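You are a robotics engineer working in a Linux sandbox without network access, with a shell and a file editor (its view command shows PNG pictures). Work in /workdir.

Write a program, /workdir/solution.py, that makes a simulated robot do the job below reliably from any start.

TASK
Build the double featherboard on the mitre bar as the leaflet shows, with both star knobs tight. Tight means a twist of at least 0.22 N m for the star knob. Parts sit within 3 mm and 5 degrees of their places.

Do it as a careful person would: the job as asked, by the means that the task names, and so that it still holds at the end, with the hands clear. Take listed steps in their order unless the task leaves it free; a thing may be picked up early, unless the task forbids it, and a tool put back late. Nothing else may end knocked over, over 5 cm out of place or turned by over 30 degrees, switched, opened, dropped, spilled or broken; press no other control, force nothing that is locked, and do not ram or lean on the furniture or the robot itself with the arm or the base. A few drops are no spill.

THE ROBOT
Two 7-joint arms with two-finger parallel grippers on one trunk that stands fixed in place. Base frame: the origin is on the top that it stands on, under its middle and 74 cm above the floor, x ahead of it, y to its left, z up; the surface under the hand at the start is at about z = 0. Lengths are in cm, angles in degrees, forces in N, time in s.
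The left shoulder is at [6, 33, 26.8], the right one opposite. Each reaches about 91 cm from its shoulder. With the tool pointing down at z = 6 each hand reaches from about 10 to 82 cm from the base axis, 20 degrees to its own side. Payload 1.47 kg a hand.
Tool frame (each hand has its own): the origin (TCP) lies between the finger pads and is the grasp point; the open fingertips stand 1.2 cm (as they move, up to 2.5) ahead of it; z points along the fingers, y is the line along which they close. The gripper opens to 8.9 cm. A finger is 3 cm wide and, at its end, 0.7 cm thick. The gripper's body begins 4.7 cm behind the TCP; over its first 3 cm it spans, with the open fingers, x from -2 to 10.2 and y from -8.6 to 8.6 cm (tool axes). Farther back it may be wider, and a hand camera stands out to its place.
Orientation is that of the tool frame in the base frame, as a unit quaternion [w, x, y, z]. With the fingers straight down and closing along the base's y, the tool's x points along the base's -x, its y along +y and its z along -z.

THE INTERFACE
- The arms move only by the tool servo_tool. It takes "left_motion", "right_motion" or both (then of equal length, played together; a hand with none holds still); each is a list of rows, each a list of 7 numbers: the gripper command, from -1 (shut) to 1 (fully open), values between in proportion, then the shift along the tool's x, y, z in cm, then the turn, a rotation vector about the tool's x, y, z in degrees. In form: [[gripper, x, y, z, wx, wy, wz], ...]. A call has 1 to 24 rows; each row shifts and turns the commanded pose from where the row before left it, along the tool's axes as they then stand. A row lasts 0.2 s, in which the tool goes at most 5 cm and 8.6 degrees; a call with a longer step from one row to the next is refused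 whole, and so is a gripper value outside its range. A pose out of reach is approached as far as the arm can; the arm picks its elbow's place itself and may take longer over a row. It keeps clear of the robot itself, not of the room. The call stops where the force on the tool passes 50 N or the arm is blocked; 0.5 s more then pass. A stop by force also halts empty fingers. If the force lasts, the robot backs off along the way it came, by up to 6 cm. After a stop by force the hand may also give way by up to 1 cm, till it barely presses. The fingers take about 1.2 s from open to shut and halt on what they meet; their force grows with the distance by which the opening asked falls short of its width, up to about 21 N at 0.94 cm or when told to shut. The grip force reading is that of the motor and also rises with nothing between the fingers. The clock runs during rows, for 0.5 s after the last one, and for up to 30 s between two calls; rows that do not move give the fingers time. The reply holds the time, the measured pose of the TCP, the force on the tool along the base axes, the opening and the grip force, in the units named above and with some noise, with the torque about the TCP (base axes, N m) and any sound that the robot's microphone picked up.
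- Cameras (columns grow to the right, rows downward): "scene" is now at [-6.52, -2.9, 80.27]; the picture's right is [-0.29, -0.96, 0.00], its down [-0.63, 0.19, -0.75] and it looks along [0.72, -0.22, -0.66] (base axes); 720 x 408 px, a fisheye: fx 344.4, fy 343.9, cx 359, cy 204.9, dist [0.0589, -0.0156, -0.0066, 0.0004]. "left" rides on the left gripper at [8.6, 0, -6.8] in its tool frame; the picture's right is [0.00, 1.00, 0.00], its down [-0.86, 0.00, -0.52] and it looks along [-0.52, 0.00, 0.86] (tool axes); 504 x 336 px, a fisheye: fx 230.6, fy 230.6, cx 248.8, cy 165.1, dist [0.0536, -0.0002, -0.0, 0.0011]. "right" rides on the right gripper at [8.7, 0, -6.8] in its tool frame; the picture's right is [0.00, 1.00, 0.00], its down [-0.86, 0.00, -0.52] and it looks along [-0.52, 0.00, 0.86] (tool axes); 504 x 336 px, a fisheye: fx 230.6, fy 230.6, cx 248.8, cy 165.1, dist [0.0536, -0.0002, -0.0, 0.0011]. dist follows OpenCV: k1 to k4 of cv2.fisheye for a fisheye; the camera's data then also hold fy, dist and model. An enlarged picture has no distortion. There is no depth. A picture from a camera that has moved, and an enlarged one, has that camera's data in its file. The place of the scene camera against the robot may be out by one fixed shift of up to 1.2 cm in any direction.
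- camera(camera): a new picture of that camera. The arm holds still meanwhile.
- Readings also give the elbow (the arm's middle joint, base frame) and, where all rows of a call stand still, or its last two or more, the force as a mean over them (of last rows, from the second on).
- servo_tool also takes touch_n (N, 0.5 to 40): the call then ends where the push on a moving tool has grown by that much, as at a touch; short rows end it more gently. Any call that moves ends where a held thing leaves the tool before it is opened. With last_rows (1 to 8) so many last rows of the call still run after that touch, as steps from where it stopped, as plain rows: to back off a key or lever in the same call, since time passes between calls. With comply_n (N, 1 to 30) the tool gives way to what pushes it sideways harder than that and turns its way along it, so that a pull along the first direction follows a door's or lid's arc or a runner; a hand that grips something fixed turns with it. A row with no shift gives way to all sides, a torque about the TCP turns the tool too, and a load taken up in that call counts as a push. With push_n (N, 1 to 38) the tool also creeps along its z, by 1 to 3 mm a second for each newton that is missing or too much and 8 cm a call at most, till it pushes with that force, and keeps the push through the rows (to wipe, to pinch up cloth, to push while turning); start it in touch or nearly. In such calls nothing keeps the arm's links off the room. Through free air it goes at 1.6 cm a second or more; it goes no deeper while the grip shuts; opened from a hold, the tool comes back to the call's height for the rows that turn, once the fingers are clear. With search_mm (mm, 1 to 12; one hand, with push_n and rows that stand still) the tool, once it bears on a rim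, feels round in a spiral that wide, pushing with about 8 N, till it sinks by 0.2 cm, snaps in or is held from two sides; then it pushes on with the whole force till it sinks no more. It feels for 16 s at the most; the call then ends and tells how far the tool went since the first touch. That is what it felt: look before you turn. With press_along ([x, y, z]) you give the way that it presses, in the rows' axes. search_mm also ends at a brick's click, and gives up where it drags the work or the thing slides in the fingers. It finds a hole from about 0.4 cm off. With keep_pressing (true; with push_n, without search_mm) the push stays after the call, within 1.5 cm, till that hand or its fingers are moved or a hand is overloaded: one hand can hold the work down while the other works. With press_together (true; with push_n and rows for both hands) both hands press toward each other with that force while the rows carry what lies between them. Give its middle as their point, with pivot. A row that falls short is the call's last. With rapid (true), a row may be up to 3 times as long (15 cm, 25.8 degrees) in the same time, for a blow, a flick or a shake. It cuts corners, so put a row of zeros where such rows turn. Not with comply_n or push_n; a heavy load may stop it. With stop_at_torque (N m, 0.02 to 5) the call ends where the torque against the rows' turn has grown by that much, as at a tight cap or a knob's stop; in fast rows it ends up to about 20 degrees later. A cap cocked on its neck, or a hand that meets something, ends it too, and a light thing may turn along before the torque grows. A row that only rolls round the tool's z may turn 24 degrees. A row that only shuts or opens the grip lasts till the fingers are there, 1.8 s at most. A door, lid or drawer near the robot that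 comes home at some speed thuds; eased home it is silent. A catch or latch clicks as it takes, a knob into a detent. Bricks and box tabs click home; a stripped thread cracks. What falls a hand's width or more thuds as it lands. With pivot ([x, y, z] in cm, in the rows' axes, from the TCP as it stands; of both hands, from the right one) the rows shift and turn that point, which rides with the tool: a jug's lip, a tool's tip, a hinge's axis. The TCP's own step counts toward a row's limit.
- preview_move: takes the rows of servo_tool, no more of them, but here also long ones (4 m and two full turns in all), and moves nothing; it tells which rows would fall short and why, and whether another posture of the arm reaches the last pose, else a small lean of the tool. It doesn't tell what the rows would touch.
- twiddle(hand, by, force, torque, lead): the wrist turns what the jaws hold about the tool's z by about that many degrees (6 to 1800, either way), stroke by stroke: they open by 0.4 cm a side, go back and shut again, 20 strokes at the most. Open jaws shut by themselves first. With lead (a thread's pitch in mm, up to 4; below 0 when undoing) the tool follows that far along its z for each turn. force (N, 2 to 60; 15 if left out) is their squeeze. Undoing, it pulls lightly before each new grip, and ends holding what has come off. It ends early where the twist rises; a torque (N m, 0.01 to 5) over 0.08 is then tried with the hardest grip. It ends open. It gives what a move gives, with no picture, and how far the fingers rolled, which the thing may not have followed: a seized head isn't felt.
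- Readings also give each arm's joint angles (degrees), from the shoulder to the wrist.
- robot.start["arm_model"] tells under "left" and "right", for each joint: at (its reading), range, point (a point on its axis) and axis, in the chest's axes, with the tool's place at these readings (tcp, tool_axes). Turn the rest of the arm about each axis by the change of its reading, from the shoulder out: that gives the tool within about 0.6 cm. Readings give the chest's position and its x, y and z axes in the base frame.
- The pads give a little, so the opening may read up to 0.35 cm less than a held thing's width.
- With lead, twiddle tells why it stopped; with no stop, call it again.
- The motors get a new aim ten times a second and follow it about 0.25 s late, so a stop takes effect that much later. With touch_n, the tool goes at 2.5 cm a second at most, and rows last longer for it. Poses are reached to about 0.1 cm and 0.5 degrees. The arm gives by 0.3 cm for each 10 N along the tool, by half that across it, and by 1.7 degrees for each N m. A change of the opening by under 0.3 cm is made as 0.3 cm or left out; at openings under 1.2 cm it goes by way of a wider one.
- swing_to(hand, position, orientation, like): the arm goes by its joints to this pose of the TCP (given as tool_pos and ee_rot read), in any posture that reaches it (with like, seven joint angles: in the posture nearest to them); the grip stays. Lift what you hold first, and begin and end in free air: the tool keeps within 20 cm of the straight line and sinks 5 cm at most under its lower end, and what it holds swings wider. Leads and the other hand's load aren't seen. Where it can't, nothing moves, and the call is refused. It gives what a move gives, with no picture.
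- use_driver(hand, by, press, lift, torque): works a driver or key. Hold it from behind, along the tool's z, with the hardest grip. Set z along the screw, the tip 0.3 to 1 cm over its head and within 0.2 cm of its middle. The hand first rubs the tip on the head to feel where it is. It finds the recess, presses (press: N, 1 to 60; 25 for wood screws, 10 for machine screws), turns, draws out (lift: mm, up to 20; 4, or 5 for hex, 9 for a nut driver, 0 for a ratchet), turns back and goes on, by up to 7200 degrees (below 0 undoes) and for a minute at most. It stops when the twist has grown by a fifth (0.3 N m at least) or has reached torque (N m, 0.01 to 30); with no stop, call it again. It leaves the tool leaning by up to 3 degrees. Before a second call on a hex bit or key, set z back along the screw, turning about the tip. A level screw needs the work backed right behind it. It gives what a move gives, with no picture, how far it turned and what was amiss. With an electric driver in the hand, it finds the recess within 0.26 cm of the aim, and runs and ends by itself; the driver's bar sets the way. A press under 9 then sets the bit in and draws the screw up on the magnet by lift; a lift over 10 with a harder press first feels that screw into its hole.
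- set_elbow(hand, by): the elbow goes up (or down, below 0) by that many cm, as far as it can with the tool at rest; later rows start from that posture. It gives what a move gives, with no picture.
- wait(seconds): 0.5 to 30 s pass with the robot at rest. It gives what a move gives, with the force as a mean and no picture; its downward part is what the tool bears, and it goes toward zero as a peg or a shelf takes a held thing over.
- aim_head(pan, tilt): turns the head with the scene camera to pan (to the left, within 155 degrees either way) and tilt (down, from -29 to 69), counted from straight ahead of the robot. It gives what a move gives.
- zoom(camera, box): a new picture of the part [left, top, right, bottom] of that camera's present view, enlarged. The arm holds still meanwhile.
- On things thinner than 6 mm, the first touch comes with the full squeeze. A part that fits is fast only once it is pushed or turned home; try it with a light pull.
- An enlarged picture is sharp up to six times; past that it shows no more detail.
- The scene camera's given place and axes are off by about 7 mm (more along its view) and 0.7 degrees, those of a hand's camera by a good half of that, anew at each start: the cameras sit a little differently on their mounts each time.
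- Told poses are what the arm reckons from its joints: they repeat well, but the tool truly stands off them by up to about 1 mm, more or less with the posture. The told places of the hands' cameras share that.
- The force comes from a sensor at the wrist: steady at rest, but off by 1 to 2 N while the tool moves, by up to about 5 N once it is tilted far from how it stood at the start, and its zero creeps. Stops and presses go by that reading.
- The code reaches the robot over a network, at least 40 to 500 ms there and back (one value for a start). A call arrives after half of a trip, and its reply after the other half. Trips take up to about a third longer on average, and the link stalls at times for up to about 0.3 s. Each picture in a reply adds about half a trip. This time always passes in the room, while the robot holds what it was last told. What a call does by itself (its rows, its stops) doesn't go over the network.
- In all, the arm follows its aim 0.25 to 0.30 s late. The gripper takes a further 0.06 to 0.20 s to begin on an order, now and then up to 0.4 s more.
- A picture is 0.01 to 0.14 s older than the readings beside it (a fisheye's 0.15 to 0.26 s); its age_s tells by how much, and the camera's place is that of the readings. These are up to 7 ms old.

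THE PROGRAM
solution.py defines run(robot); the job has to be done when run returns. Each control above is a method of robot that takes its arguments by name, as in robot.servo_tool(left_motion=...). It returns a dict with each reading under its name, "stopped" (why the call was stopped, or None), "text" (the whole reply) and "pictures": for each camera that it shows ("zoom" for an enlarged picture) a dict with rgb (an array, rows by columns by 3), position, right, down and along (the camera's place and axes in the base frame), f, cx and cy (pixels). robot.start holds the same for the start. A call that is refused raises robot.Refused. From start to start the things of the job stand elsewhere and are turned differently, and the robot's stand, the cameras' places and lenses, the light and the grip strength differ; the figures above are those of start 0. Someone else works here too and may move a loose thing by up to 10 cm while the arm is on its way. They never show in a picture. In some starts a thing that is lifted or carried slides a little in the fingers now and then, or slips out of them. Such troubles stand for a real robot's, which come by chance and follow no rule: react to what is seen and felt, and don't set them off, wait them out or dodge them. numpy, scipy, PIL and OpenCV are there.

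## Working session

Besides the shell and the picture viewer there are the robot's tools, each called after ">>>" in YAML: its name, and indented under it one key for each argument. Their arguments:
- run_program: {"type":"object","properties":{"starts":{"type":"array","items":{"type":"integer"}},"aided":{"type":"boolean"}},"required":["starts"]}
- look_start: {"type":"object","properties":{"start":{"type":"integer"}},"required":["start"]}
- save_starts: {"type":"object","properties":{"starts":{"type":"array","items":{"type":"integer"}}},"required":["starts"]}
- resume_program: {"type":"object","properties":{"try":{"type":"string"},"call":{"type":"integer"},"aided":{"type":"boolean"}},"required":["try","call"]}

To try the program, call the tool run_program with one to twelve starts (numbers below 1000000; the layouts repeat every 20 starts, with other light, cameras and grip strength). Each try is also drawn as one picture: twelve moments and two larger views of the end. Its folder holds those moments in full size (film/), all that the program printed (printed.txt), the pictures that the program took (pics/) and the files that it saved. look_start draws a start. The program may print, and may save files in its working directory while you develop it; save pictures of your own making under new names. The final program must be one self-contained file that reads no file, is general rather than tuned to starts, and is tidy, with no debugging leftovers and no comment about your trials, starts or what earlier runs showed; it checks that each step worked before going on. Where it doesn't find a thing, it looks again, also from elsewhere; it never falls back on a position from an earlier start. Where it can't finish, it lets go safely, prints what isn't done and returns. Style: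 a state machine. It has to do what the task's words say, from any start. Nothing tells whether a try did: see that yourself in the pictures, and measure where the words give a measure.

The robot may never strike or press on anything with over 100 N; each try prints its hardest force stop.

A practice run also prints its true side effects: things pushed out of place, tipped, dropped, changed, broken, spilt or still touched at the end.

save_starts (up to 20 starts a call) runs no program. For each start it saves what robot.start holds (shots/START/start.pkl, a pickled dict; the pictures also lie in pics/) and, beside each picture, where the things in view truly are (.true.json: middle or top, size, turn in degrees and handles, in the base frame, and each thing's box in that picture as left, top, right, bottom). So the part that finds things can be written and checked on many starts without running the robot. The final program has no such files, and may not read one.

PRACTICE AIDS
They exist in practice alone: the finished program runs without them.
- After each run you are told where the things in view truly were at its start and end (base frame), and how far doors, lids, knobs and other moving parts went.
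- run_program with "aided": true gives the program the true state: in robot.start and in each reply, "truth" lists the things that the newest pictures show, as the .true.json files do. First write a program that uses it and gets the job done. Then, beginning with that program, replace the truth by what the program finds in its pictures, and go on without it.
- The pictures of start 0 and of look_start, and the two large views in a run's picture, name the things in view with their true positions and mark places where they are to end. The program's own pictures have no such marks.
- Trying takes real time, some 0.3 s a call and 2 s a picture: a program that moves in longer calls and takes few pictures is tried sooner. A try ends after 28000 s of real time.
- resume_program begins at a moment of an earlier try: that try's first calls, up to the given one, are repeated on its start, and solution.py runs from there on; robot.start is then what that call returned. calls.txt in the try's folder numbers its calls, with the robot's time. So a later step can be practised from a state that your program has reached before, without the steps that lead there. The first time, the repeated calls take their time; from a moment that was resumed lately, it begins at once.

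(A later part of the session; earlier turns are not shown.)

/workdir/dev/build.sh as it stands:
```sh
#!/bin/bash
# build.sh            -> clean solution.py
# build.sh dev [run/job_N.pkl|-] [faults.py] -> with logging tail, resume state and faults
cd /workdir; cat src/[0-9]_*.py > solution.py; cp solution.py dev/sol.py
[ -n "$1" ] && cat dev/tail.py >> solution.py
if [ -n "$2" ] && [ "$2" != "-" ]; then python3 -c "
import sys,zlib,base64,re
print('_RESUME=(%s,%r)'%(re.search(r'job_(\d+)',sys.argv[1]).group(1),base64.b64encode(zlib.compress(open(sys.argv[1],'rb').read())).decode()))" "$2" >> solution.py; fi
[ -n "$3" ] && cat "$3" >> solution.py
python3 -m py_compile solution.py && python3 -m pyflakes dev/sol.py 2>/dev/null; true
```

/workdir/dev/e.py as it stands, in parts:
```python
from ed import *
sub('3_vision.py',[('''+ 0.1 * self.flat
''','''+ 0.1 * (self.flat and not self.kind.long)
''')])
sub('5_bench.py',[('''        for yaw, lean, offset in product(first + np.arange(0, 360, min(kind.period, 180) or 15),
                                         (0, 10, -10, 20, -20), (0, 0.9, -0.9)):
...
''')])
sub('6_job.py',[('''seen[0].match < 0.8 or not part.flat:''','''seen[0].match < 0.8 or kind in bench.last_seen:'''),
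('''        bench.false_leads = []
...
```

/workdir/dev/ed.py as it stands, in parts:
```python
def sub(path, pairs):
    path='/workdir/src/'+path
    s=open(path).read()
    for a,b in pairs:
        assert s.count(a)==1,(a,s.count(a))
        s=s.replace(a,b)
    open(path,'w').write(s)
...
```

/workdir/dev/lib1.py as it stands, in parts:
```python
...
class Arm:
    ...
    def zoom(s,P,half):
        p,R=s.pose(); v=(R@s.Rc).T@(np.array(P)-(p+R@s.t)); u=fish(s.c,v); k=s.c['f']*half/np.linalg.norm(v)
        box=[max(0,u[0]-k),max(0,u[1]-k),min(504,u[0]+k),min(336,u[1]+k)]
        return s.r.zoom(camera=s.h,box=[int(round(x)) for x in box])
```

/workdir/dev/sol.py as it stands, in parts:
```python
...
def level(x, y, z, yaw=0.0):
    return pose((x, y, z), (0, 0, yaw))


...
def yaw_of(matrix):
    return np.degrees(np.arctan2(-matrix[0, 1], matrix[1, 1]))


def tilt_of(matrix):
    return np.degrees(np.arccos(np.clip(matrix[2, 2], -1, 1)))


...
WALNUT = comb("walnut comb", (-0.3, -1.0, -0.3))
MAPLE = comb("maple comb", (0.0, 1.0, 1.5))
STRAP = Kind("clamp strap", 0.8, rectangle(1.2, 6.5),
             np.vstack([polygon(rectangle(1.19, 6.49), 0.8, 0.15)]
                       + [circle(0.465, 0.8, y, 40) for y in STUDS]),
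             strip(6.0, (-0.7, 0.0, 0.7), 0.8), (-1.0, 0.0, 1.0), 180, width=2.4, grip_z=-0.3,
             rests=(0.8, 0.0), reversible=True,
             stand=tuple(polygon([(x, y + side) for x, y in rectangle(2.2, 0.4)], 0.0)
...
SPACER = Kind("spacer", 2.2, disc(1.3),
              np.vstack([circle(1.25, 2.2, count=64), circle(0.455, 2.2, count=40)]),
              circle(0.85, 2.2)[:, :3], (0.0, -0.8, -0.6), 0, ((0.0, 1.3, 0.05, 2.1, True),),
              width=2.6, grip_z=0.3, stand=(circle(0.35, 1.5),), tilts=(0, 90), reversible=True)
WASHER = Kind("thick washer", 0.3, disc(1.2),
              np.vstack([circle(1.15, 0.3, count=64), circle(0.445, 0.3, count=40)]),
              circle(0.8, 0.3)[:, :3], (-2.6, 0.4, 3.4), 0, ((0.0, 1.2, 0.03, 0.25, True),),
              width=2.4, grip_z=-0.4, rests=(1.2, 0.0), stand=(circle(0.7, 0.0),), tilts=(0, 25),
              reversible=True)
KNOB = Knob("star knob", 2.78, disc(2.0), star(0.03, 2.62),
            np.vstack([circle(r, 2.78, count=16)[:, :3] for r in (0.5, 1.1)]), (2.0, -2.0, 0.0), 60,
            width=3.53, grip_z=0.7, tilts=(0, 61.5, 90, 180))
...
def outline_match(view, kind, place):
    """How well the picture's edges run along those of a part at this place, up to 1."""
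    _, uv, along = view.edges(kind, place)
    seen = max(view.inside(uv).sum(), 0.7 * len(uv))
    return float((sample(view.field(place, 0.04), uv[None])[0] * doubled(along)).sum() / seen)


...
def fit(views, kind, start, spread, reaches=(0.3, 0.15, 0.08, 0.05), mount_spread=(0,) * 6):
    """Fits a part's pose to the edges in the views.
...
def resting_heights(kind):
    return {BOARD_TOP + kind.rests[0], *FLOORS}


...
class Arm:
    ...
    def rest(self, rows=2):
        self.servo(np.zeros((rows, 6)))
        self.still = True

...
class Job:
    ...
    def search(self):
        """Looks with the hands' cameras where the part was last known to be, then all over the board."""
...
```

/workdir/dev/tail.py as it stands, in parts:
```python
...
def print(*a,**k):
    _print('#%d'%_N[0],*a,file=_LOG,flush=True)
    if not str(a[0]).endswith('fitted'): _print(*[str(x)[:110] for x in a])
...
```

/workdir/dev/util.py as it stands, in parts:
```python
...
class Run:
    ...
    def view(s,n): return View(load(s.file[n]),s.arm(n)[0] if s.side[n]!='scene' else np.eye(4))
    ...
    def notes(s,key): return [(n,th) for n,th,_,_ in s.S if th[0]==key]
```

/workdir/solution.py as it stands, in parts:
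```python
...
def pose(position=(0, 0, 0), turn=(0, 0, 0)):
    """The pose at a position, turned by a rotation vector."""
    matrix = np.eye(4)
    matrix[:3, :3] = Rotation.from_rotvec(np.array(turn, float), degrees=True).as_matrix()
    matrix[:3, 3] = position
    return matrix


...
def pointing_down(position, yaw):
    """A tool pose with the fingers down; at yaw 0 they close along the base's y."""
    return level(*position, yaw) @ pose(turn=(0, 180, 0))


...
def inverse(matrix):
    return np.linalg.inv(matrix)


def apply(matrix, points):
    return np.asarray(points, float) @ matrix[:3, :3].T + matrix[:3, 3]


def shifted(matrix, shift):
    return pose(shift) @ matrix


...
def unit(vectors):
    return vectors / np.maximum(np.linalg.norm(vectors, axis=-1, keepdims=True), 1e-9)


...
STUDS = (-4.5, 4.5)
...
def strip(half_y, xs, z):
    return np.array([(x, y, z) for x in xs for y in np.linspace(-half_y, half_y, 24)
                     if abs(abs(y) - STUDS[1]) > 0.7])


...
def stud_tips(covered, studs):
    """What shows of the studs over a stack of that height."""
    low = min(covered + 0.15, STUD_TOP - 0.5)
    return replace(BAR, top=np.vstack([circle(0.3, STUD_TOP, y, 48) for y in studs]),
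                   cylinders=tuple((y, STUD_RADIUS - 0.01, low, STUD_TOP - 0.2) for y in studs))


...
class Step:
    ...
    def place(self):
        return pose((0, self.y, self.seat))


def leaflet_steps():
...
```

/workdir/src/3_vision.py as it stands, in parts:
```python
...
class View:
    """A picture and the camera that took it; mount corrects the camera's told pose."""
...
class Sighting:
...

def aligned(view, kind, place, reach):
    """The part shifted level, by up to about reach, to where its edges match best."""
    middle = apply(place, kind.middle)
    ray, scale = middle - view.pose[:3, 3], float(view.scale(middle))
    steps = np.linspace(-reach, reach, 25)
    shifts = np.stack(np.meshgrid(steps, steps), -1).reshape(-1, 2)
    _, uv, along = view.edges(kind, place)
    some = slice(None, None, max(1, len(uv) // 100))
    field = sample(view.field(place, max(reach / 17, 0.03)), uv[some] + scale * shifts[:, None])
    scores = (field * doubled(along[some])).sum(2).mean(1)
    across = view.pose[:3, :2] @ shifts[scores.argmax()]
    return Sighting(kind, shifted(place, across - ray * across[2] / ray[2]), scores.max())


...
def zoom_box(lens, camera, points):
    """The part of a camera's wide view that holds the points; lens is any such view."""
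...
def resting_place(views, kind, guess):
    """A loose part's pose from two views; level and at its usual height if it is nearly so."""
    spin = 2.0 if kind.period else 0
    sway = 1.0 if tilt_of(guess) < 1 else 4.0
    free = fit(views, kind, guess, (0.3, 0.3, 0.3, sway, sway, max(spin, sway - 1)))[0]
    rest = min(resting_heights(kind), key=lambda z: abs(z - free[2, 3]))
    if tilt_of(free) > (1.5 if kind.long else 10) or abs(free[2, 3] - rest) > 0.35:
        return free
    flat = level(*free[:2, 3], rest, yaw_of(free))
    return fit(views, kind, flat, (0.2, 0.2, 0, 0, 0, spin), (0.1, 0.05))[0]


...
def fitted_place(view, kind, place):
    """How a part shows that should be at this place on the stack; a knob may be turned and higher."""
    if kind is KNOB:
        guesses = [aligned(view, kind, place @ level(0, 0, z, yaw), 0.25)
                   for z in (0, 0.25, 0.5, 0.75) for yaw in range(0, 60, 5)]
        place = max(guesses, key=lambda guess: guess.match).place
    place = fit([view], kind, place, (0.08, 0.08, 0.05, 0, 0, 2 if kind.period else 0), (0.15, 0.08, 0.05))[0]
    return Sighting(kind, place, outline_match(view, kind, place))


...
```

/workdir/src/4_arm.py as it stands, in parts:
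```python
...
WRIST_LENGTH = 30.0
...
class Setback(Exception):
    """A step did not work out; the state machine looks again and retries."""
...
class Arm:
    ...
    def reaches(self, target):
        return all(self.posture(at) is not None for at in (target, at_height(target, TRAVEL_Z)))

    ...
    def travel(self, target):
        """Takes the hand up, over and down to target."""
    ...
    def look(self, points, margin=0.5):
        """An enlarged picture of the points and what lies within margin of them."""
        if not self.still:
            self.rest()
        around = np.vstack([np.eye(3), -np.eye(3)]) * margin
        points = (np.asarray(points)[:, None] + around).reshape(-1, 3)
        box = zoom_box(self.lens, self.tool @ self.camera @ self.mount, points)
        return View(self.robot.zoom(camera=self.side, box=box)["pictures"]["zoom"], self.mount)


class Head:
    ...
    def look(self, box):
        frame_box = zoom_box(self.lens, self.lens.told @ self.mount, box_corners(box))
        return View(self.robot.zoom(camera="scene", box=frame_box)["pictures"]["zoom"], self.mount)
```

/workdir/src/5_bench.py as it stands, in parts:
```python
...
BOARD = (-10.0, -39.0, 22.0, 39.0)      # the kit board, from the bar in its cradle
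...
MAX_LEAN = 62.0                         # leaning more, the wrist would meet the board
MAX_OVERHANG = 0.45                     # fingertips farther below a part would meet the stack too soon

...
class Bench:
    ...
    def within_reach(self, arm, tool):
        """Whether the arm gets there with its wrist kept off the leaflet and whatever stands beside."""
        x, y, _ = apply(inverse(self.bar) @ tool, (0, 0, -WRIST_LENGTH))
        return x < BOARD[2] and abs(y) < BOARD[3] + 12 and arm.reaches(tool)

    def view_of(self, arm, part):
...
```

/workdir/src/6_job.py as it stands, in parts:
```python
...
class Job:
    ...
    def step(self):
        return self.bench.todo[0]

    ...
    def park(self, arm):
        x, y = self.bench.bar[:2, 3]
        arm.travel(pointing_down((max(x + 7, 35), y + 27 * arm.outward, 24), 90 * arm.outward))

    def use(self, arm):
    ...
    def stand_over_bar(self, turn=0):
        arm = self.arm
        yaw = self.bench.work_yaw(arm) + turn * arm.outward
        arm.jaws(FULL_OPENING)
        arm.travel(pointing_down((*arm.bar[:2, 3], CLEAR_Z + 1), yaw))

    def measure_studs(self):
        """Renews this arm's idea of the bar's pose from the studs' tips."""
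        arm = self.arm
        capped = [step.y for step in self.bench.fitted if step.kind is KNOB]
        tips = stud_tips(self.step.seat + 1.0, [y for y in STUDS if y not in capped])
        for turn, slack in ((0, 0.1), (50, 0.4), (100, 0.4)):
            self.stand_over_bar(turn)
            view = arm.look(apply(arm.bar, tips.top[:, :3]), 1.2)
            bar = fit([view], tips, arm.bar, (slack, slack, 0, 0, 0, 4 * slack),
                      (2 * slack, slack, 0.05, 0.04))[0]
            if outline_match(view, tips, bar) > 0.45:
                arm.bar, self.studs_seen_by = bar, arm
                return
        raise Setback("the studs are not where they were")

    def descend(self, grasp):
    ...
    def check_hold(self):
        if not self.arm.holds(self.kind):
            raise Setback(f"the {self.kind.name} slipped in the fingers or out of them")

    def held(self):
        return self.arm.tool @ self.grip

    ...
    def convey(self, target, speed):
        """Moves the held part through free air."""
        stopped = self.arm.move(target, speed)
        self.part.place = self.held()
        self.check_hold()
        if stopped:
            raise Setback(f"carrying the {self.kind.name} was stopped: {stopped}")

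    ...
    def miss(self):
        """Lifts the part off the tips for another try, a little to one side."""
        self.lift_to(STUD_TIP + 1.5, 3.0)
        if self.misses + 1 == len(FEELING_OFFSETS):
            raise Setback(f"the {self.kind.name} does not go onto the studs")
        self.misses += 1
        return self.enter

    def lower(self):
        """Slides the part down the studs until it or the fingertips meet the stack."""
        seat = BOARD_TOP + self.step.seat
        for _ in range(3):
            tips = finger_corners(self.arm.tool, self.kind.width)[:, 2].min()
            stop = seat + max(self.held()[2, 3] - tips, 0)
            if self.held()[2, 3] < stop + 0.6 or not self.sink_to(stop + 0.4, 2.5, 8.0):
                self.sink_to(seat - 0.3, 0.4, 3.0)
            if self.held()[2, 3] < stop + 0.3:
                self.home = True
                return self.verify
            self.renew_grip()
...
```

```bash
cd /workdir/dev && cat > t_ref.py <<'E'
import re,glob,numpy as np,collections
np.set_printoptions(precision=2,suppress=True,linewidth=170)
D=collections.defaultdict(list)
for f in sorted(glob.glob('/workdir/runs/0[23][0-9]_*/log.txt')):
    run=f.split('/')[-2]
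    if run[:3] not in ('022','027','033','034','035','038'): continue
    L=open(f).read().split('\n'); row=[]; rest=None
    for i,l in enumerate(L):
        m=re.search(r'resting .*\[([\d.-]+) ([\d.-]+)\]',l)
        if m and (rest is None or float(m.group(2))>rest[1]): rest=(float(m.group(1)),float(m.group(2)))
        m=re.search(r'held <(\S+) (\S+) (\S+)\|.*> <(\S+) (\S+) (\S+)\|.*> (\S+) (\w+).* ref',l)
        if m:
            v=np.array([float(x) for x in m.groups()[:6]]); e=v[3:]-v[:3]
            miss=0
            for k in L[i+1:]:
                if '> miss' in k: miss+=1
                if '> verify' in k or '> recover' in k: break
            D[m.group(8)].append([e[0],e[2],miss])
            row.append('%s%+.2f%+.2f n%.1f%s'%(m.group(8)[:2],e[0],e[2],rest[1] if rest else 0,' M%d'%miss if miss else '')); rest=None
    print(run[:3],run[9:],' | '.join(row))
for k,v in D.items():
    v=np.array(v); print(k,len(v),v[:,:2].mean(0),v[:,:2].std(0),'missed',(v[:,2]>0).sum())
E
python3 t_ref.py
```

```text
022 101 wa+0.08+0.01 n0.7 | sp+0.07-0.01 n0.9 | sp+0.08+0.00 n0.8 | ma+0.01+0.03 n0.9 | cl-0.04-0.01 n0.9 | th+0.02+0.02 n0.9 | th+0.04+0.01 n0.9 | st+0.03-0.04 n0.8 | st+0.02-0.04 n0.9
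022 102 wa-0.06+0.03 n0.9 | wa-0.06+0.02 n1.0 | sp-0.03+0.00 n0.9 | sp-0.05+0.00 n0.9 | ma-0.11+0.08 n1.0 | cl-0.02+0.00 n0.9 | th-0.13+0.04 n0.9 | th-0.12+0.03 n0.9 | st-0.05-0.04 n0.9 | st-0.05-0.05 n0.9
022 104 wa+0.00+0.06 n0.9 | sp+0.00+0.04 n0.9 | sp+0.04+0.04 n0.9 | ma+0.04+0.03 n1.0 | cl+0.02+0.03 n1.0 | th-0.06+0.08 n0.9 | th+0.00+0.05 n0.8 | st+0.09-0.05 n0.9 | st+0.03-0.05 n0.9
022 105 wa+0.02+0.08 n0.9 | sp+0.02+0.09 n0.8 | sp-0.03+0.06 n0.9 | ma-0.03+0.07 n1.0 | cl-0.02+0.02 n0.9 | th-0.04+0.08 n0.9 | th+0.04+0.06 n0.9 | st+0.00-0.06 n0.9 | st-0.01-0.05 n0.9
022 106 wa+0.03+0.05 n0.9 | sp+0.02+0.05 n0.8 | sp+0.01-0.01 n0.9 | ma+0.03+0.06 n1.0 | cl+0.03+0.05 n0.9 | th-0.01+0.05 n0.9 | th-0.06+0.05 n0.9 | st+0.07+0.01 n0.9 | st+0.09-0.01 n0.8
022 108 wa-0.04+0.04 n1.0 | sp-0.04+0.03 n0.9 | sp-0.04+0.03 n0.9 | ma-0.01+0.04 n1.0 | cl-0.01+0.01 n0.9 | th-0.08+0.07 n0.9 | th-0.04+0.08 n0.9 | st+0.07-0.08 n0.9 | st+0.05-0.09 n0.9
027 107 wa-0.08+0.09 n0.9 | sp-0.08+0.05 n0.8 | sp-0.06+0.03 n0.9 | ma-0.07+0.09 n1.0 | cl-0.01+0.05 n0.9 | th-0.10+0.07 n0.9 | th-0.12+0.07 n0.9 | st+0.01-0.03 n0.9 | st+0.01-0.03 n0.8
027 109 wa+0.03+0.06 n0.9 | sp+0.04+0.03 n0.9 | sp+0.04+0.04 n0.9 | ma+0.02+0.04 n1.0 | cl+0.04+0.02 n0.9 | th-0.01+0.06 n0.9 | th-0.01+0.06 n0.8 | st+0.06-0.06 n0.9 | st+0.04-0.06 n0.9
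027 110 wa+0.00+0.05 n0.9 | sp+0.04-0.01 n0.9 | sp+0.03+0.00 n0.9 | ma-0.01+0.01 n1.0 | cl-0.04+0.01 n0.9 | th+0.01+0.03 n0.8 | th-0.04+0.03 n0.9 | st-0.03-0.06 n0.9 | st-0.01-0.08 n0.9
027 111 wa+0.00+0.03 n1.0 | sp-0.01+0.03 n0.9 | sp+0.01+0.01 n0.9 | ma-0.04+0.04 n1.0 | cl-0.01+0.00 n0.9 | th-0.07+0.06 n0.9 | th-0.06+0.06 n0.8 | st+0.02-0.06 n0.9 | st+0.02-0.04 n0.9
027 112 wa-0.05+0.05 n1.0 | sp+0.00+0.03 n0.8 | sp-0.02+0.05 n0.9 | ma-0.09+0.04 n1.0 | cl-0.02-0.03 n0.9 | th-0.05+0.07 n0.9 | th-0.04+0.07 n0.9 | st-0.01-0.06 n0.9 | st+0.00-0.07 n0.9
027 113 wa-0.03+0.04 n0.9 | sp-0.00+0.04 n0.9 | sp+0.00+0.04 n0.9 | ma+0.04+0.07 n0.9 | cl+0.00+0.05 n0.9 | th-0.06+0.08 n0.9 | th-0.04+0.05 n0.9 | st+0.06-0.07 n0.9 | st+0.02-0.06 n0.8
027 114 wa-0.01+0.03 n0.9 | sp-0.05+0.03 n0.8 | sp-0.09+0.02 n0.9 | ma-0.05+0.06 n1.0 | cl-0.01+0.06 n0.9 | th-0.08+0.04 n0.9 | th-0.07+0.04 n0.9 | st-0.01-0.07 n0.9 | st+0.00-0.04 n0.9
027 115 wa-0.07+0.08 n0.9 | sp-0.07+0.05 n0.9 | sp-0.03+0.08 n0.9 | ma-0.04+0.09 n1.0 | cl+0.00+0.08 n0.9 | th-0.09+0.08 n0.9 | th-0.10+0.05 n0.9 | st+0.01-0.05 n0.9 | st+0.04-0.04 n0.9
027 116 wa+0.01+0.03 n0.9 | sp+0.01+0.03 n0.8 | sp+0.05+0.02 n0.9 | ma+0.04+0.09 n0.9 | cl+0.05+0.06 n0.9 | th+0.02+0.07 n0.9 | th-0.01+0.04 n0.8 | st+0.02+0.01 n0.9 | st+0.10-0.04 n0.9
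027 117 wa+0.03+0.06 n0.9 | sp+0.03+0.05 n0.9 | sp+0.03+0.04 n0.9 | ma-0.04+0.06 n1.0 | cl+0.03-0.02 n0.9 | th-0.04+0.06 n0.9 | th-0.01+0.04 n0.9 | st+0.04-0.05 n0.8 | st-0.02-0.06 n0.9
027 118 wa+0.02+0.06 n0.9 | sp+0.05+0.00 n0.8 | sp+0.11+0.00 n0.9 | ma+0.03+0.09 n1.0 | cl+0.04+0.02 n0.9 | th+0.04+0.04 n0.9 M2 | th+0.04+0.06 n0.8 M2 | st+0.02+0.01 n0.9 | st+0.01+0.01 n0.9
027 119 wa+0.00+0.07 n0.9 | sp-0.01+0.04 n0.9 | sp-0.02+0.05 n0.9 | ma-0.05+0.05 n0.9 | cl-0.06+0.00 n0.9 | th-0.04+0.07 n0.9 | th-0.05+0.06 n0.9 | st+0.00-0.07 n0.9 | st+0.04-0.06 n0.9
033 5200 
033 5201 
033 5203 
034 5200 wa+0.06+0.05 n0.9 | sp+0.07+0.04 n0.9 | sp+0.07+0.04 n0.9 | ma-0.04+0.04 n0.9 | cl+0.03+0.07 n0.9 | th+0.05+0.07 n0.9 | th+0.02+0.06 n0.9
034 5201 wa-0.01+0.02 n0.9 | sp+0.02+0.01 n0.6 | sp+0.05+0.03 n0.6 M1 | ma-0.06+0.07 n1.0 | cl-0.01+0.01 n1.0 | th-0.03+0.05 n0.8 M1 | th-0.02+0.04 n0.8 M2
034 5203 wa+0.01+0.07 n0.9 | sp-0.03+0.06 n0.9 | sp-0.01+0.08 n0.9 | ma-0.02+0.05 n1.0 | cl-0.00+0.09 n0.9 | th-0.01+0.11 n0.8 M8 | th-0.03+0.04 n0.9 | th-0.09+0.04 n0.9
035 5200 wa+0.04+0.05 n0.9 | sp+0.08+0.02 n0.9 | sp+0.07+0.01 n0.9 | ma+0.02+0.06 n0.9 | cl+0.04+0.08 n0.9 | th+0.01+0.06 n0.9 | th+0.01+0.02 n0.9
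035 5203 wa-0.03+0.09 n0.7 | sp-0.08+0.06 n0.9 | sp-0.07+0.05 n0.9 | ma-0.03+0.06 n0.9 | cl+0.01+0.08 n0.9 | th+0.02+0.07 n0.8 | th-0.18+0.08 n0.9
035 5223 wa-0.04-0.01 n1.0 | wa-0.04-0.02 n0.9 | sp-0.04-0.01 n0.9 | sp-0.03-0.04 n0.9 | ma+0.06+0.06 n0.7 | cl-0.01-0.01 n1.0 | th-0.09+0.03 n0.9 | th-0.16+0.03 n0.9
035 5225 wa+0.05+0.09 n0.9 | wa-0.65-0.06 n0.6 M8 | wa-0.02+0.08 n0.9 | sp+0.06+0.05 n0.9 | sp+0.03+0.06 n0.9 | ma+0.00+0.02 n1.0 | cl+0.01+0.01 n0.9 | th-0.01+0.10 n0.9 | th-0.03+0.07 n0.9
038 6317 wa+0.04+0.06 n0.9 | sp+0.01+0.01 n0.9 | sp+0.04+0.04 n0.9 | ma+0.08-0.02 n0.9 M1 | cl-0.20-0.01 n0.5 M8
walnut 30 [-0.03  0.05] [0.12 0.03] missed 1
spacer 52 [0.01 0.03] [0.05 0.03] missed 1
maple 26 [-0.01  0.05] [0.05 0.03] missed 1
clamp 26 [-0.01  0.03] [0.05 0.03] missed 1
thick 51 [-0.04  0.06] [0.05 0.02] missed 5
star 36 [ 0.02 -0.05] [0.04 0.03] missed 0
```

```bash
cd /workdir
cd dev && cat > t_near.py <<'E'
from util import *
import collections
KN={k.name[:6]:k for k in (WALNUT,MAPLE,STRAP,SPACER,WASHER,KNOB)}
D=collections.defaultdict(list)
for R in sorted(glob.glob('/workdir/runs/0[23][0-9]_*')):
    nm=R.split('/')[-1]
    if nm[:3] not in ('022','027','034','035','038'): continue
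    r=Run(nm); zs=sorted(r.file)
    row=[]
    for n,th in r.notes('held'):
        if th[-1]!='ref': continue
        kind=KN[th[4]]; i=zs.index(n); near=r.view(zs[i-1]); far=r.view(zs[i-2])
        tool=r.tool(n); joint=tool@th[1]; seen=tool@th[2]
        if tilt_of(joint)>1.2: continue
        z=min(resting_heights(kind),key=lambda z:abs(z-joint[2,3]))
        flat=level(*joint[:2,3],z,yaw_of(joint))
        p=fit([near],kind,flat,(0.2,0.2,0,0,0,2.0 if kind.period else 0),(0.2,0.1,0.05))[0]
        d=(p[:3,3]-flat[:3,3])@tool[:3,:3]; e=(seen[:3,3]-flat[:3,3])@tool[:3,:3]
        D[kind.name].append([d[0],d[1],e[0],e[0]-d[0],outline_match(near,kind,flat),outline_match(near,kind,p)])
        if np.abs(d[:2]).max()>0.08: print(nm,kind.name,d,e,D[kind.name][-1][-2:])
for k,v in D.items():
    v=np.array(v); print(k,len(v),'mean',v.mean(0),'std',v.std(0))
E
time python3 t_near.py
```

```text
022_start101 walnut comb [ 0.101 -0.052  0.   ] [ 0.08  -0.    -0.001] [0.6713493991861269, 0.8538963635222476]
022_start101 spacer [ 0.079 -0.098 -0.   ] [ 0.084 -0.027  0.013] [0.44950577125884883, 0.9500373339453297]
022_start101 thick washer [ 0.11  -0.069 -0.02 ] [0.044 0.013 0.016] [0.6196895386561866, 0.8817177427027058]
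022_start101 star knob [-0.013 -0.103 -0.   ] [ 0.027  0.048 -0.04 ] [0.47978518944653686, 0.8633917465567724]
022_start102 walnut comb [-0.088 -0.079 -0.   ] [-0.053  0.055  0.032] [0.850655574779428, 0.9625101614097271]
022_start102 walnut comb [-0.091 -0.093 -0.   ] [-0.06   0.029  0.038] [0.7632983815467171, 0.9597946153566534]
022_start102 spacer [-0.081 -0.095 -0.   ] [-0.047  0.04  -0.029] [0.620195614133953, 0.9229984180827706]
022_start102 thick washer [-0.079 -0.089 -0.   ] [-0.128  0.018  0.035] [0.6588064502142931, 0.8979629649983275]
022_start102 thick washer [-0.083 -0.068 -0.   ] [-0.119  0.018  0.054] [0.6681407117128633, 0.8887120145138324]
022_start102 star knob [-0.115  0.071 -0.   ] [-0.045 -0.014 -0.048] [0.4458406825059439, 0.9013541840887651]
022_start102 star knob [-0.113  0.021  0.   ] [-0.053 -0.029 -0.047] [0.6996566533973964, 0.9099565486413289]
022_start105 walnut comb [ 0.1   -0.098 -0.001] [0.015 0.003 0.09 ] [0.8628035218836569, 0.9485942997305326]
022_start105 spacer [ 0.121 -0.062 -0.   ] [0.023 0.068 0.075] [0.43505861402367174, 0.8833291917934672]
022_start108 walnut comb [ 0.005 -0.092  0.   ] [-0.042 -0.027  0.016] [0.8773421505464757, 0.9623352131942834]
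022_start108 spacer [-0.025 -0.09  -0.   ] [-0.04   0.007  0.014] [0.7288530315767879, 0.9149525770329618]
022_start108 thick washer [-0.008 -0.084  0.   ] [-0.08  -0.003  0.034] [0.7592008846942906, 0.9252893000482539]
022_start108 thick washer [ 0.022 -0.116 -0.   ] [-0.045  0.004  0.057] [0.6169560171170042, 0.9177285690999905]
027_start107 maple comb [ 0.029  0.085 -0.005] [-0.072 -0.037  0.076] [0.8092872555694848, 0.9706526587520516]
027_start109 walnut comb [ 0.088 -0.027 -0.   ] [ 0.027 -0.094  0.054] [0.9002933488716075, 0.9584953979912932]
027_start109 spacer [ 0.095 -0.012 -0.   ] [ 0.04  -0.057  0.045] [0.5603867134725897, 0.8791740716011869]
027_start109 thick washer [ 0.09   0.005 -0.   ] [-0.005 -0.023  0.064] [0.7235640154684426, 0.897104354666683]
027_start110 walnut comb [ 0.034 -0.097 -0.   ] [0.004 0.037 0.03 ] [0.7833534594480934, 0.9439669689233235]
027_start110 spacer [ 0.058 -0.083 -0.   ] [ 0.033  0.02  -0.004] [0.6378192377221888, 0.8942344162214094]
027_start110 thick washer [ 0.05 -0.14  0.  ] [ 0.004 -0.018  0.048] [0.4644770325441592, 0.873817114885806]
027_start111 spacer [ 0.014 -0.112  0.001] [-0.009  0.024  0.039] [0.5844198303836752, 0.9021485172768898]
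027_start111 spacer [ 0.032 -0.099  0.   ] [0.007 0.039 0.018] [0.6521288031630418, 0.9276881662727581]
027_start112 walnut comb [ 0.006 -0.113  0.   ] [-0.051  0.008  0.054] [0.8141992188244458, 0.9674666835711884]
027_start112 spacer [-0.008 -0.09  -0.   ] [-0.018 -0.047  0.033] [0.6881175013641416, 0.8836659047328904]
027_start112 thick washer [-0.017 -0.088  0.   ] [-0.042  0.02   0.05 ] [0.7068947332081554, 0.8809913823931179]
027_start112 star knob [-0.087 -0.031 -0.   ] [-0.007  0.037 -0.069] [0.725940621962214, 0.8796801784953687]
027_start113 spacer [ 0.007 -0.094  0.   ] [-0.006  0.028  0.077] [0.5768345772164576, 0.90945887193094]
027_start113 thick washer [ 0.088 -0.082 -0.   ] [-0.038  0.025  0.088] [0.6339384801809458, 0.9040666106291483]
027_start115 spacer [-0.008  0.096  0.   ] [-0.026  0.073  0.053] [0.7313982680154189, 0.9165517861975199]
027_start116 spacer [ 0.087  0.034 -0.   ] [ 0.051  0.003 -0.007] [0.6924284577466627, 0.8788747263488813]
027_start116 maple comb [ 0.099 -0.022  0.   ] [0.04  0.02  0.059] [0.8122257643965333, 0.9505337574937636]
027_start117 walnut comb [ 0.089 -0.099  0.   ] [0.028 0.002 0.049] [0.8343378212851125, 0.9543004543739639]
027_start117 star knob [-0.09  -0.048  0.   ] [-0.017  0.044 -0.084] [0.5831163548707661, 0.8784838987224519]
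027_start118 walnut comb [0.1   0.021 0.   ] [ 0.025 -0.057  0.044] [0.6967062389525699, 0.9546091102939904]
027_start118 spacer [ 0.094  0.069 -0.   ] [0.052 0.011 0.018] [0.43444098331633824, 0.8641877756697915]
027_start118 spacer [ 0.115  0.054 -0.   ] [ 0.109 -0.004  0.006] [0.47528404670898716, 0.9169474159284171]
027_start118 star knob [ 0.081 -0.018  0.   ] [0.018 0.061 0.012] [0.8164338201061143, 0.9046118981576493]
027_start119 spacer [ 0.01  -0.111  0.   ] [-0.01   0.036  0.048] [0.5987054398510191, 0.857136330035701]
027_start119 thick washer [-0.009 -0.092 -0.   ] [-0.053  0.013  0.062] [0.7038327405821747, 0.8799904396226843]
027_start119 star knob [-0.109  0.003 -0.   ] [-0.008 -0.008 -0.092] [0.6019930839378574, 0.8874425913954108]
034_start5200 walnut comb [ 0.088  0.077 -0.   ] [ 0.051 -0.046  0.05 ] [0.5511460245194943, 0.9489877248610699]
034_start5200 spacer [ 0.079  0.08  -0.   ] [ 0.068 -0.035  0.06 ] [0.5442110423573333, 0.9180686659090584]
034_start5200 spacer [ 0.103  0.054 -0.   ] [ 0.07  -0.037  0.019] [0.5381081682513291, 0.9317081991189863]
034_start5200 thick washer [ 0.101  0.04  -0.   ] [ 0.047 -0.04   0.055] [0.6391255039008014, 0.9322042724328197]
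034_start5200 thick washer [ 0.046  0.096 -0.008] [0.021 0.    0.066] [0.6276821745867723, 0.8927468510889526]
034_start5203 thick washer [ 0.089 -0.025 -0.016] [-0.012  0.058  0.11 ] [0.7334693039199073, 0.8821681053434943]
035_start5200 spacer [ 0.091  0.05  -0.   ] [ 0.077 -0.055  0.006] [0.6038979119170955, 0.9093454846847319]
035_start5200 maple comb [ 0.082 -0.021  0.   ] [0.021 0.023 0.083] [0.8758610086914833, 0.9557950726468913]
035_start5200 thick washer [ 0.06   0.084 -0.011] [ 0.014 -0.012  0.034] [0.6869311936885162, 0.8925125360760129]
035_start5203 clamp strap [-0.034 -0.08  -0.   ] [ 0.009 -0.063  0.085] [0.7987864875556172, 0.9357558613970012]
035_start5223 maple comb [ 0.093 -0.006 -0.   ] [ 0.063 -0.035  0.081] [0.9245800050384041, 0.9728247932815705]
035_start5225 walnut comb [ 0.124 -0.051 -0.   ] [ 0.047 -0.047  0.08 ] [0.8406492712037745, 0.9423020965589674]
035_start5225 walnut comb [-0.082  0.029  0.   ] [-0.653  0.034 -0.041] [0.7162329697710758, 0.738851138372098]
038_start6317 maple comb [ 0.031 -0.093 -0.   ] [ 0.084  0.169 -0.063] [0.8734154047732923, 0.9438905506265014]
038_start6317 clamp strap [-0.133  0.071  0.001] [-0.197  0.109 -0.047] [0.8496276346734749, 0.9619184243485063]
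walnut comb 30 mean [ 0.032 -0.036 -0.027 -0.059  0.845  0.937] std [0.058 0.051 0.123 0.1   0.101 0.043]
spacer 52 mean [ 0.029 -0.023  0.006 -0.023  0.73   0.9  ] std [0.052 0.056 0.047 0.025 0.132 0.027]
maple comb 26 mean [ 0.016 -0.001 -0.013 -0.028  0.937  0.97 ] std [0.04  0.037 0.047 0.033 0.045 0.011]
clamp strap 26 mean [ 0.011 -0.013 -0.006 -0.017  0.915  0.952] std [0.05  0.035 0.047 0.03  0.037 0.01 ]
thick washer 51 mean [ 0.019 -0.018 -0.039 -0.058  0.772  0.902] std [0.051 0.056 0.052 0.029 0.092 0.017]
star knob 36 mean [-0.032 -0.002  0.021  0.054  0.799  0.891] std [0.048 0.037 0.035 0.036 0.112 0.01 ]
real	0m18.180s
user	0m16.290s
sys	0m1.591s
```

```bash
cd /workdir/dev && cat > t_rigid.py <<'E'
from util import *
for nm in sys.argv[1:]:
    r=Run(nm); last={}
    for l in open(r.R+'trace.txt'):
        m=re.match(r'(\d+) (servo_tool|swing_to|twiddle) (\w+) \S+ (\[.*?\]).* w (\S+) e (\S+) j4 (\S+) j7 (\S+)',l)
        if m: last[m.group(3)]=(np.array(eval(m.group(4))),m.groups()[4:])
        m=re.match(r"(\d+) zoom .*'camera': '(left|right)'",l)
        if m and m.group(2)=='right':
            n=int(m.group(1)); t=r.tool(n); p,x=last[m.group(2)]
            print(n,m.group(2),p,t[:3,3]-p,x)
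E
python3 t_rigid.py 038_start6317 | head -24;  python3 t_rigid.py 022_start101 | head -24
```

```text
26 right [31.51  2.07 19.97] [0.078 0.017 0.004] ('8.9', '-29.41', '127.3', '-95.4')
29 right [24.58 -7.92 20.01] [ 0.031 -0.    -0.006] ('8.9', '-29.6', '147.4', '-24.7')
32 right [32.53 -6.88 20.03] [ 0.07   0.048 -0.013] ('8.9', '-28.69', '138.2', '38.4')
35 right [25.52  2.12 19.96] [0.051 0.038 0.023] ('8.9', '-30.4', '133.5', '114.8')
38 right [32.51  2.12 20.  ] [ 0.019 -0.002  0.003] ('8.9', '-29.4', '125.9', '-39.9')
41 right [25.56 -8.91 20.02] [ 0.019 -0.012 -0.011] ('8.9', '-29.31', '147.7', '-66.6')
154 right [28.83 -3.21 16.01] [ 0.018  0.014 -0.003] ('8.9', '-29.3', '141.9', '-52.7')
158 right [ 42.76 -27.35  19.99] [ 0.062 -0.004  0.012] ('8.9', '-26.61', '138.8', '-92.1')
163 right [ 41.92 -27.36   7.87] [ 0.064 -0.038  0.007] ('7.2', '-30.49', '149.8', '-84.4')
167 right [ 41.94 -27.36   4.24] [0.061 0.005 0.041] ('5.6', '-32.99', '150.9', '-76.1')
174 right [29.89 -3.18 13.98] [ 0.053 -0.02  -0.017] ('5.6', '-26.1', '142.1', '-60.7')
179 right [29.88 -3.21 14.03] [ 0.039 -0.024  0.018] ('5.6', '-26.0', '141.9', '-60.1')
190 right [28.79 -3.23 15.99] [ 0.052  0.021 -0.01 ] ('8.9', '-26.52', '141.0', '-60.6')
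191 right [28.79 -3.23 15.99] [ 0.063  0.021 -0.01 ] ('8.9', '-26.52', '141.0', '-60.6')
195 right [41.77 -3.14 20.04] [0.034 0.009 0.034] ('8.9', '-27.09', '120.4', '-57.2')
201 right [40.49 -2.89  8.53] [0.042 0.005 0.016] ('4.03', '-19.5', '129.1', '-69.1')
205 right [40.48 -2.87  4.98] [ 0.069 -0.013  0.034] ('2.4', '-17.3', '129.6', '-73.1')
210 right [28.79 -3.14 13.92] [ 0.066 -0.015  0.005] ('2.4', '-38.02', '143.4', '-20.3')
215 right [28.73 -3.1  13.94] [ 0.064 -0.009  0.011] ('2.4', '-37.7', '143.2', '-20.8')
220 right [28.77 -3.1  13.93] [ 0.061 -0.008 -0.   ] ('2.4', '-37.6', '143.2', '-21.4')
225 right [28.71 -2.84 13.88] [ 0.051 -0.009  0.001] ('2.4', '-37.2', '142.9', '-21.8')
230 right [28.75 -3.29 13.95] [ 0.051 -0.003 -0.004] ('2.4', '-37.62', '143.5', '-21.5')
235 right [28.54 -2.96 13.9 ] [0.07  0.017 0.016] ('2.4', '-37.1', '143.0', '-22.4')
240 right [28.87 -3.14 13.92] [ 0.082 -0.013 -0.003] ('2.4', '-37.1', '143.0', '-23.2')
26 right [31.45  2.14 19.96] [0.059 0.033 0.03 ] ('8.87', '-29.41', '127.4', '-95.4')
29 right [24.42 -7.86 19.98] [ 0.011  0.042 -0.008] ('8.87', '-29.69', '147.6', '-24.1')
32 right [32.51 -6.89 20.  ] [-0.021  0.08  -0.002] ('8.87', '-28.61', '138.5', '38.1')
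35 right [25.48  2.16 20.  ] [0.024 0.072 0.003] ('8.87', '-30.38', '133.2', '115.8')
38 right [32.48  2.1  19.98] [ 0.031  0.045 -0.011] ('8.87', '-29.51', '126.0', '-39.6')
41 right [25.46 -8.86 20.05] [ 0.054  0.035 -0.012] ('8.87', '-29.27', '147.7', '-66.4')
150 right [28.63 -2.95 16.05] [ 0.064  0.045 -0.001] ('8.87', '-29.62', '141.9', '-51.1')
154 right [ 41.97 -27.04  19.97] [0.046 0.023 0.023] ('8.87', '-26.59', '140.2', '-90.4')
158 right [ 41.82 -27.1    7.75] [0.033 0.042 0.015] ('7.2', '-30.6', '150.0', '-82.3')
162 right [ 41.84 -27.01   4.27] [0.008 0.022 0.01 ] ('5.6', '-32.9', '150.9', '-74.9')
169 right [29.69 -2.99 13.98] [0.05  0.034 0.006] ('5.6', '-26.4', '141.7', '-58.5')
180 right [28.55 -2.98 16.03] [0.038 0.037 0.042] ('8.87', '-26.8', '141.0', '-58.6')
181 right [28.55 -2.98 16.03] [0.039 0.037 0.042] ('8.87', '-26.8', '141.0', '-58.6')
185 right [41.25 -2.95 20.  ] [0.018 0.05  0.005] ('8.87', '-26.8', '121.1', '-56.5')
190 right [40.53 -2.89  8.43] [ 0.059  0.041 -0.026] ('3.95', '-18.98', '129.0', '-69.8')
194 right [40.53 -2.83  4.96] [ 0.043  0.074 -0.002] ('2.39', '-16.8', '129.0', '-73.6')
199 right [28.53 -2.86 13.85] [0.031 0.027 0.01 ] ('2.39', '-25.1', '142.3', '-61.0')
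208 right [28.49 -2.85 16.05] [ 0.039  0.05  -0.004] ('8.87', '-24.5', '140.0', '-63.6')
209 right [28.49 -2.85 16.05] [ 0.04   0.05  -0.004] ('8.87', '-24.5', '140.0', '-63.6')
282 right [28.47 -2.85 15.99] [0.054 0.015 0.007] ('8.87', '-29.61', '141.8', '-50.4')
286 right [ 29.74 -23.04  19.97] [0.09  0.039 0.017] ('8.87', '-25.7', '156.4', '-91.3')
290 right [ 29.67 -23.07   8.63] [ 0.007  0.067 -0.001] ('5.21', '-26.48', '168.2', '-91.8')
294 right [ 29.73 -22.98   5.14] [0.043 0.034 0.003] ('3.51', '-26.62', '169.5', '-91.8')
301 right [28.5   1.66 14.78] [0.057 0.025 0.015] ('3.51', '-23.5', '134.3', '-55.9')
```

```bash
cd /workdir && ls runs/008_start0 | head; sed -n 1,30p dev/t_cal.py
```

```text
calls.txt
film
film.png
pics
printed.txt
solution.py
from util import *
import time
for s,y0 in ((0,2),(3,7),(7,-3),(14,-13)):
    Z=sorted(glob.glob(f'/workdir/runs/008_start{s}/pics/*zoom.png'))
    sv=View(load(Z[0])); t=time.time(); c=spot(sv,BAR,2.0,(15,-25,50,25))
    c=[fit([sv],BAR,p,(1,1,0,0,0,3))[0] for p in c]
    print(s,'scene',[(P(p)[[0,1,5]].round(1).tolist(),round(outline_match(sv,BAR,p),2),round(tint_match(sv,BAR,p),2)) for p in c],round(time.time()-t,1))
    for h,o in (('L',2),('R',11)):
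        if s==14 and h=='L': continue
        V=[View(load(f)) for f in Z[o:o+6]]
        t=time.time(); mount=np.eye(4); bar=level(28.5,y0,2)
        for k in range(6):
            v=V[k]; v.pose=v.told@mount
            p=spot(v,BAR,2.0,(26,y0-2.5,31,y0+2.5),1)[0]
            p=fit([v],BAR,p,(.5,.5,.5,.5,.5,1))[0]
            p=fit([v],BAR,p,(.5,.5,.5,.5,.5,1))[0]
            print('   ',P(p),round(outline_match(v,BAR,p),2),round(tint_match(v,BAR,p),2)) if s==0 and h=='R' else 0
        bar,mount=fit(V,BAR,bar,(1,1,.05,0,0,1),(.6,.4,.3,.15,.08,.05),(.4,.4,.6,.5,.5,.5))
        print(h,P(bar),P(mount),[round(outline_match(v,BAR,bar),2) for v in V],round(time.time()-t,1))
        print('    per view',[np.round(P(fit([v],BAR,bar,(.1,.1,0,0,0,1),(.08,.05))[0])[:2]-bar[:2,3],2).tolist() for v in V])
        if s==0 and h=='R':
            W=[View(load(f),mount) for f in Z[o+6:o+8]]
            sheet([draw(v,[(BAR,bar)],1) for v in (V[0],V[2],W[0])],3)
```

```bash
cd /workdir/dev && cat ed.py && python3 - <<'E'
def sub(f,a,b):
    p='/workdir/src/'+f; s=open(p).read(); assert s.count(a)==1,(f,a,s.count(a)); open(p,'w').write(s.replace(a,b))

# vision
sub('3_vision.py','''    """A loose part's pose from two views; level and at its usual height if it is nearly so."""''',
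'''    """A loose part's pose; if it is nearly level and at a usual height, the last view settles it."""''')
sub('3_vision.py','''    return fit(views, kind, flat, (0.2, 0.2, 0, 0, 0, spin), (0.1, 0.05))[0]
''','''    return fit(views[-1:], kind, flat, (0.2, 0.2, 0, 0, 0, spin), (0.2, 0.1, 0.05))[0]
''')
sub('3_vision.py','''def aligned(view, kind, place, reach):''','''def best_fit(view, kind, place, spread):
    """The best fit of a part that may stand half a centimetre to any side of place."""
    places = [fit([view], kind, shifted(place, (x, y, 0)), spread, (0.2, 0.1, 0.05, 0.04))[0]
              for x, y in product((0, -0.3, 0.3), repeat=2)]
    return max((Sighting(kind, place, outline_match(view, kind, place)) for place in places),
               key=lambda one: one.match)


def aligned(view, kind, place, reach):''')
sub('3_vision.py','''        guesses = [aligned(view, kind, place @ level(0, 0, z, yaw), 0.25)''','''        guesses = [aligned(view, kind, place @ level(0, 0, z, yaw), 0.4)''')
sub('3_vision.py','''    place = fit([view], kind, place, (0.08, 0.08, 0.05, 0, 0, 2 if kind.period else 0), (0.15, 0.08, 0.05))[0]
    return Sighting(kind, place, outline_match(view, kind, place))
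''','''    return best_fit(view, kind, place, (0.08, 0.08, 0.05, 0, 0, 2 if kind.period else 0))
''')
# arm
sub('4_arm.py','''        box = zoom_box(self.lens, self.tool @ self.camera @ self.mount, points)
        return View(self.robot.zoom(camera=self.side, box=box)["pictures"]["zoom"], self.mount)
''','''        camera = self.tool @ self.camera    # placed by the same readings that the arm moves by
        picture = self.robot.zoom(camera=self.side, box=zoom_box(self.lens, camera @ self.mount, points))
        return View({**picture["pictures"]["zoom"], "position": camera[:3, 3]}, self.mount)
''')
# bench
sub('5_bench.py','''MAX_OVERHANG = 0.45 ''','''PARKING = 27.0                          # an idle hand waits this far to its side of the bar's middle
MAX_OVERHANG = 0.45 ''')
sub('5_bench.py','''        """Whether the arm gets there with its wrist kept off the leaflet and whatever stands beside."""
        x, y, _ = apply(inverse(self.bar) @ tool, (0, 0, -WRIST_LENGTH))
        return x < BOARD[2] and abs(y) < BOARD[3] + 12 and arm.reaches(tool)
''','''        """Whether the arm gets there clear of the leaflet, the other hand and whatever stands beside."""
        x, y, _ = apply(inverse(self.bar) @ tool, [(0, 0, 0), (0, 0, -WRIST_LENGTH), arm.camera[:3, 3]]).T
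        return (x.max() < BOARD[2] and np.abs(y).max() < BOARD[3] + 12
                and (-arm.outward * y).max() < PARKING - 10 and arm.reaches(tool))
''')
# job
sub('6_job.py','''        x, y = self.bench.bar[:2, 3]
        arm.travel(pointing_down((max(x + 7, 35), y + 27 * arm.outward, 24), 90 * arm.outward))
''','''        """Takes a hand out of the way, its camera turned away from the other hand."""
        x, y = self.bench.bar[:2, 3]
        arm.travel(pointing_down((max(x + 7, 35), y + PARKING * arm.outward, 24), -90 * arm.outward))
''')
sub('6_job.py','''        for turn, slack in ((0, 0.1), (50, 0.4), (100, 0.4)):
            self.stand_over_bar(turn)
            view = arm.look(apply(arm.bar, tips.top[:, :3]), 1.2)
            bar = fit([view], tips, arm.bar, (slack, slack, 0, 0, 0, 4 * slack),
                      (2 * slack, slack, 0.05, 0.04))[0]
            if outline_match(view, tips, bar) > 0.45:
                arm.bar, self.studs_seen_by = bar, arm
                return
        raise Setback("the studs are not where they were")
''','''        for turn in (0, 50, 100):
            self.stand_over_bar(turn)
            if self.sees_studs(tips):
                self.studs_seen_by = arm
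                return
        raise Setback("the studs are not where they were")

    def sees_studs(self, tips):
        """Looks for the tips and, if they show, moves the arm's idea of the bar to suit."""
        arm = self.arm
        view = arm.look(apply(arm.bar, tips.top[:, :3]), 1.6)
        seen = best_fit(view, tips, arm.bar, (0.15, 0.15, 0, 0, 0, 0.6 * (len(tips.cylinders) - 1)))
        if seen.match > 0.45:
            arm.bar = seen.place
        return seen.match > 0.45
''')
sub('6_job.py','''        self.misses += 1
        return self.enter
''','''        self.misses += 1
        return self.sight_stud if self.misses == 1 else self.enter

    def sight_stud(self):
        """Holds the part aside to see a stud from this very posture, on which the arm's errors depend."""
        arm = self.arm
        to_camera = unit(((arm.tool @ arm.camera)[:3, 3] - self.held()[:3, 3]) * (1, 1, 0))
        stud = self.step.y or max(STUDS, key=lambda y: y * arm.bar[:3, 1] @ to_camera)
        self.convey(shifted(arm.aim, 4.0 * (arm.bar[:3, 0] if self.kind.long else -to_camera)), 5.0)
        arm.rest()
        self.check_hold()
        self.sees_studs(stud_tips(self.step.seat + 1.0, [stud]))
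        return self.enter
''')
E
cd /workdir && dev/build.sh && awk 'length>110' solution.py
cd dev && cat > t_best.py <<'E'
from util import *
import collections,time
steps=leaflet_steps(); rng=np.random.default_rng(0)
D=collections.defaultdict(list)
for R in sorted(glob.glob('/workdir/runs/0[23][0-9]_*')):
    nm=R.split('/')[-1]
    if nm[:3] not in ('022','027','035','038'): continue
    r=Run(nm); fitted=[int(l.split()[0][1:]) for l in open(R+'/log.txt') if l.strip().endswith('fitted')]
    for n,th in r.notes('studs'):
        k=sum(f<=n for f in fitted); ys=list(STUDS) if k<8 else [-4.5]
        tips=stud_tips(steps[k].seat+1,ys); v=r.view(n); old=th[1]
        for amp in (0,0.45):
            a=rng.uniform(0,6.28); s=shifted(old,(amp*np.cos(a),amp*np.sin(a),0))
            b=best_fit(v,tips,s,(0.15,0.15,0,0,0,0.6*(len(ys)-1)))
            pts=[(0,y,0) for y in ys]; d=np.abs(apply(b.place,pts)-apply(old,pts)).max()
            D['studs%.1f'%amp].append([d,b.match,outline_match(v,tips,old)])
            if d>0.04: print(nm,n,k,amp,'d %.2f m %.2f old %.2f'%(d,b.match,outline_match(v,tips,old)))
    for n,th in r.notes('verify'):
        if n not in fitted: continue
        k=fitted.index(n); v=r.view(n); bar=r.arm(n)[2]; side=r.side[n]
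        def y_of(k): return 0 if steps[k].kind.long else (4.5 if side=='right' else -4.5)*(1 if k in(1,5,7) else -1)
        a=rng.uniform(0,6.28); off=0.4*np.array((np.cos(a),np.sin(a),0))
        b=fitted_place(v,steps[k].kind,shifted(bar@pose((0,y_of(k),steps[k].seat)),off))
        D['there '+steps[k].kind.name].append([b.match,th[2] if not isinstance(th[2],str) else float(th[2])])
        j={0:3,1:5,2:3,3:4,5:7,6:7}.get(k)
        if k==4: j=5
        if k==0: j=1
        if j:
            y=0 if steps[j].kind.long else (y_of(k) or (4.5 if side=='left' else -4.5))
            if j==5 and k==1: continue
            D['absent '+steps[j].kind.name].append([fitted_place(v,steps[j].kind,bar@pose((0,y,steps[j].seat))).match])
for k,v in D.items():
    v=np.array(v); print(k,len(v),'min',v.min(0),'mean',v.mean(0),'max',v.max(0))
E
time python3 t_best.py
```

```text
def sub(path, pairs):
    path='/workdir/src/'+path
    s=open(path).read()
    for a,b in pairs:
        assert s.count(a)==1,(a,s.count(a))
        s=s.replace(a,b)
    open(path,'w').write(s)
def between(path,a,b,new):
    path='/workdir/src/'+path
    s=open(path).read(); assert s.count(a)==1,a; i=s.index(a); j=s.index(b,i); open(path,'w').write(s[:i]+new+s[j:])
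022_start101 209 5 0.45 d 0.10 m 0.50 old 0.77
022_start101 245 6 0.45 d 0.05 m 0.60 old 0.64
022_start101 276 7 0.45 d 0.05 m 0.56 old 0.59
022_start108 286 7 0 d 0.04 m 0.64 old 0.59
022_start108 286 7 0.45 d 0.04 m 0.64 old 0.59
027_start110 336 8 0.45 d 0.68 m 0.36 old 0.52
027_start111 153 3 0.45 d 0.13 m 0.68 old 0.83
027_start115 115 2 0.45 d 0.07 m 0.79 old 0.86
027_start115 285 7 0 d 0.04 m 0.69 old 0.69
027_start118 51 0 0 d 0.04 m 0.87 old 0.86
027_start118 301 7 0.45 d 0.19 m 0.20 old 0.65
035_start5223 180 3 0.45 d 0.19 m 0.57 old 0.84
035_start5225 386 7 0.45 d 0.04 m 0.71 old 0.69
studs0.0 264 min [0.    0.474 0.475] mean [0.002 0.789 0.788] max [0.045 0.954 0.954]
studs0.5 264 min [0.    0.195 0.475] mean [0.007 0.783 0.788] max [0.677 0.954 0.954]
there walnut comb 23 min [0.797 0.789] mean [0.824 0.824] max [0.844 0.844]
absent spacer 23 min [-0.012] mean [0.084] max [0.134]
there spacer 46 min [0.54  0.604] mean [0.663 0.665] max [0.759 0.759]
absent maple comb 23 min [0.1] mean [0.128] max [0.147]
there maple comb 23 min [0.761 0.833] mean [0.857 0.864] max [0.88  0.879]
absent clamp strap 23 min [0.31] mean [0.368] max [0.431]
there clamp strap 22 min [0.735 0.779] mean [0.806 0.807] max [0.84  0.834]
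absent thick washer 22 min [0.273] mean [0.341] max [0.401]
there thick washer 44 min [0.575 0.546] mean [0.741 0.738] max [0.921 0.919]
absent star knob 44 min [0.126] mean [0.237] max [0.294]
there star knob 36 min [0.617 0.756] mean [0.82  0.834] max [0.883 0.882]
real	2m38.465s
user	2m35.867s
sys	0m2.384s
```

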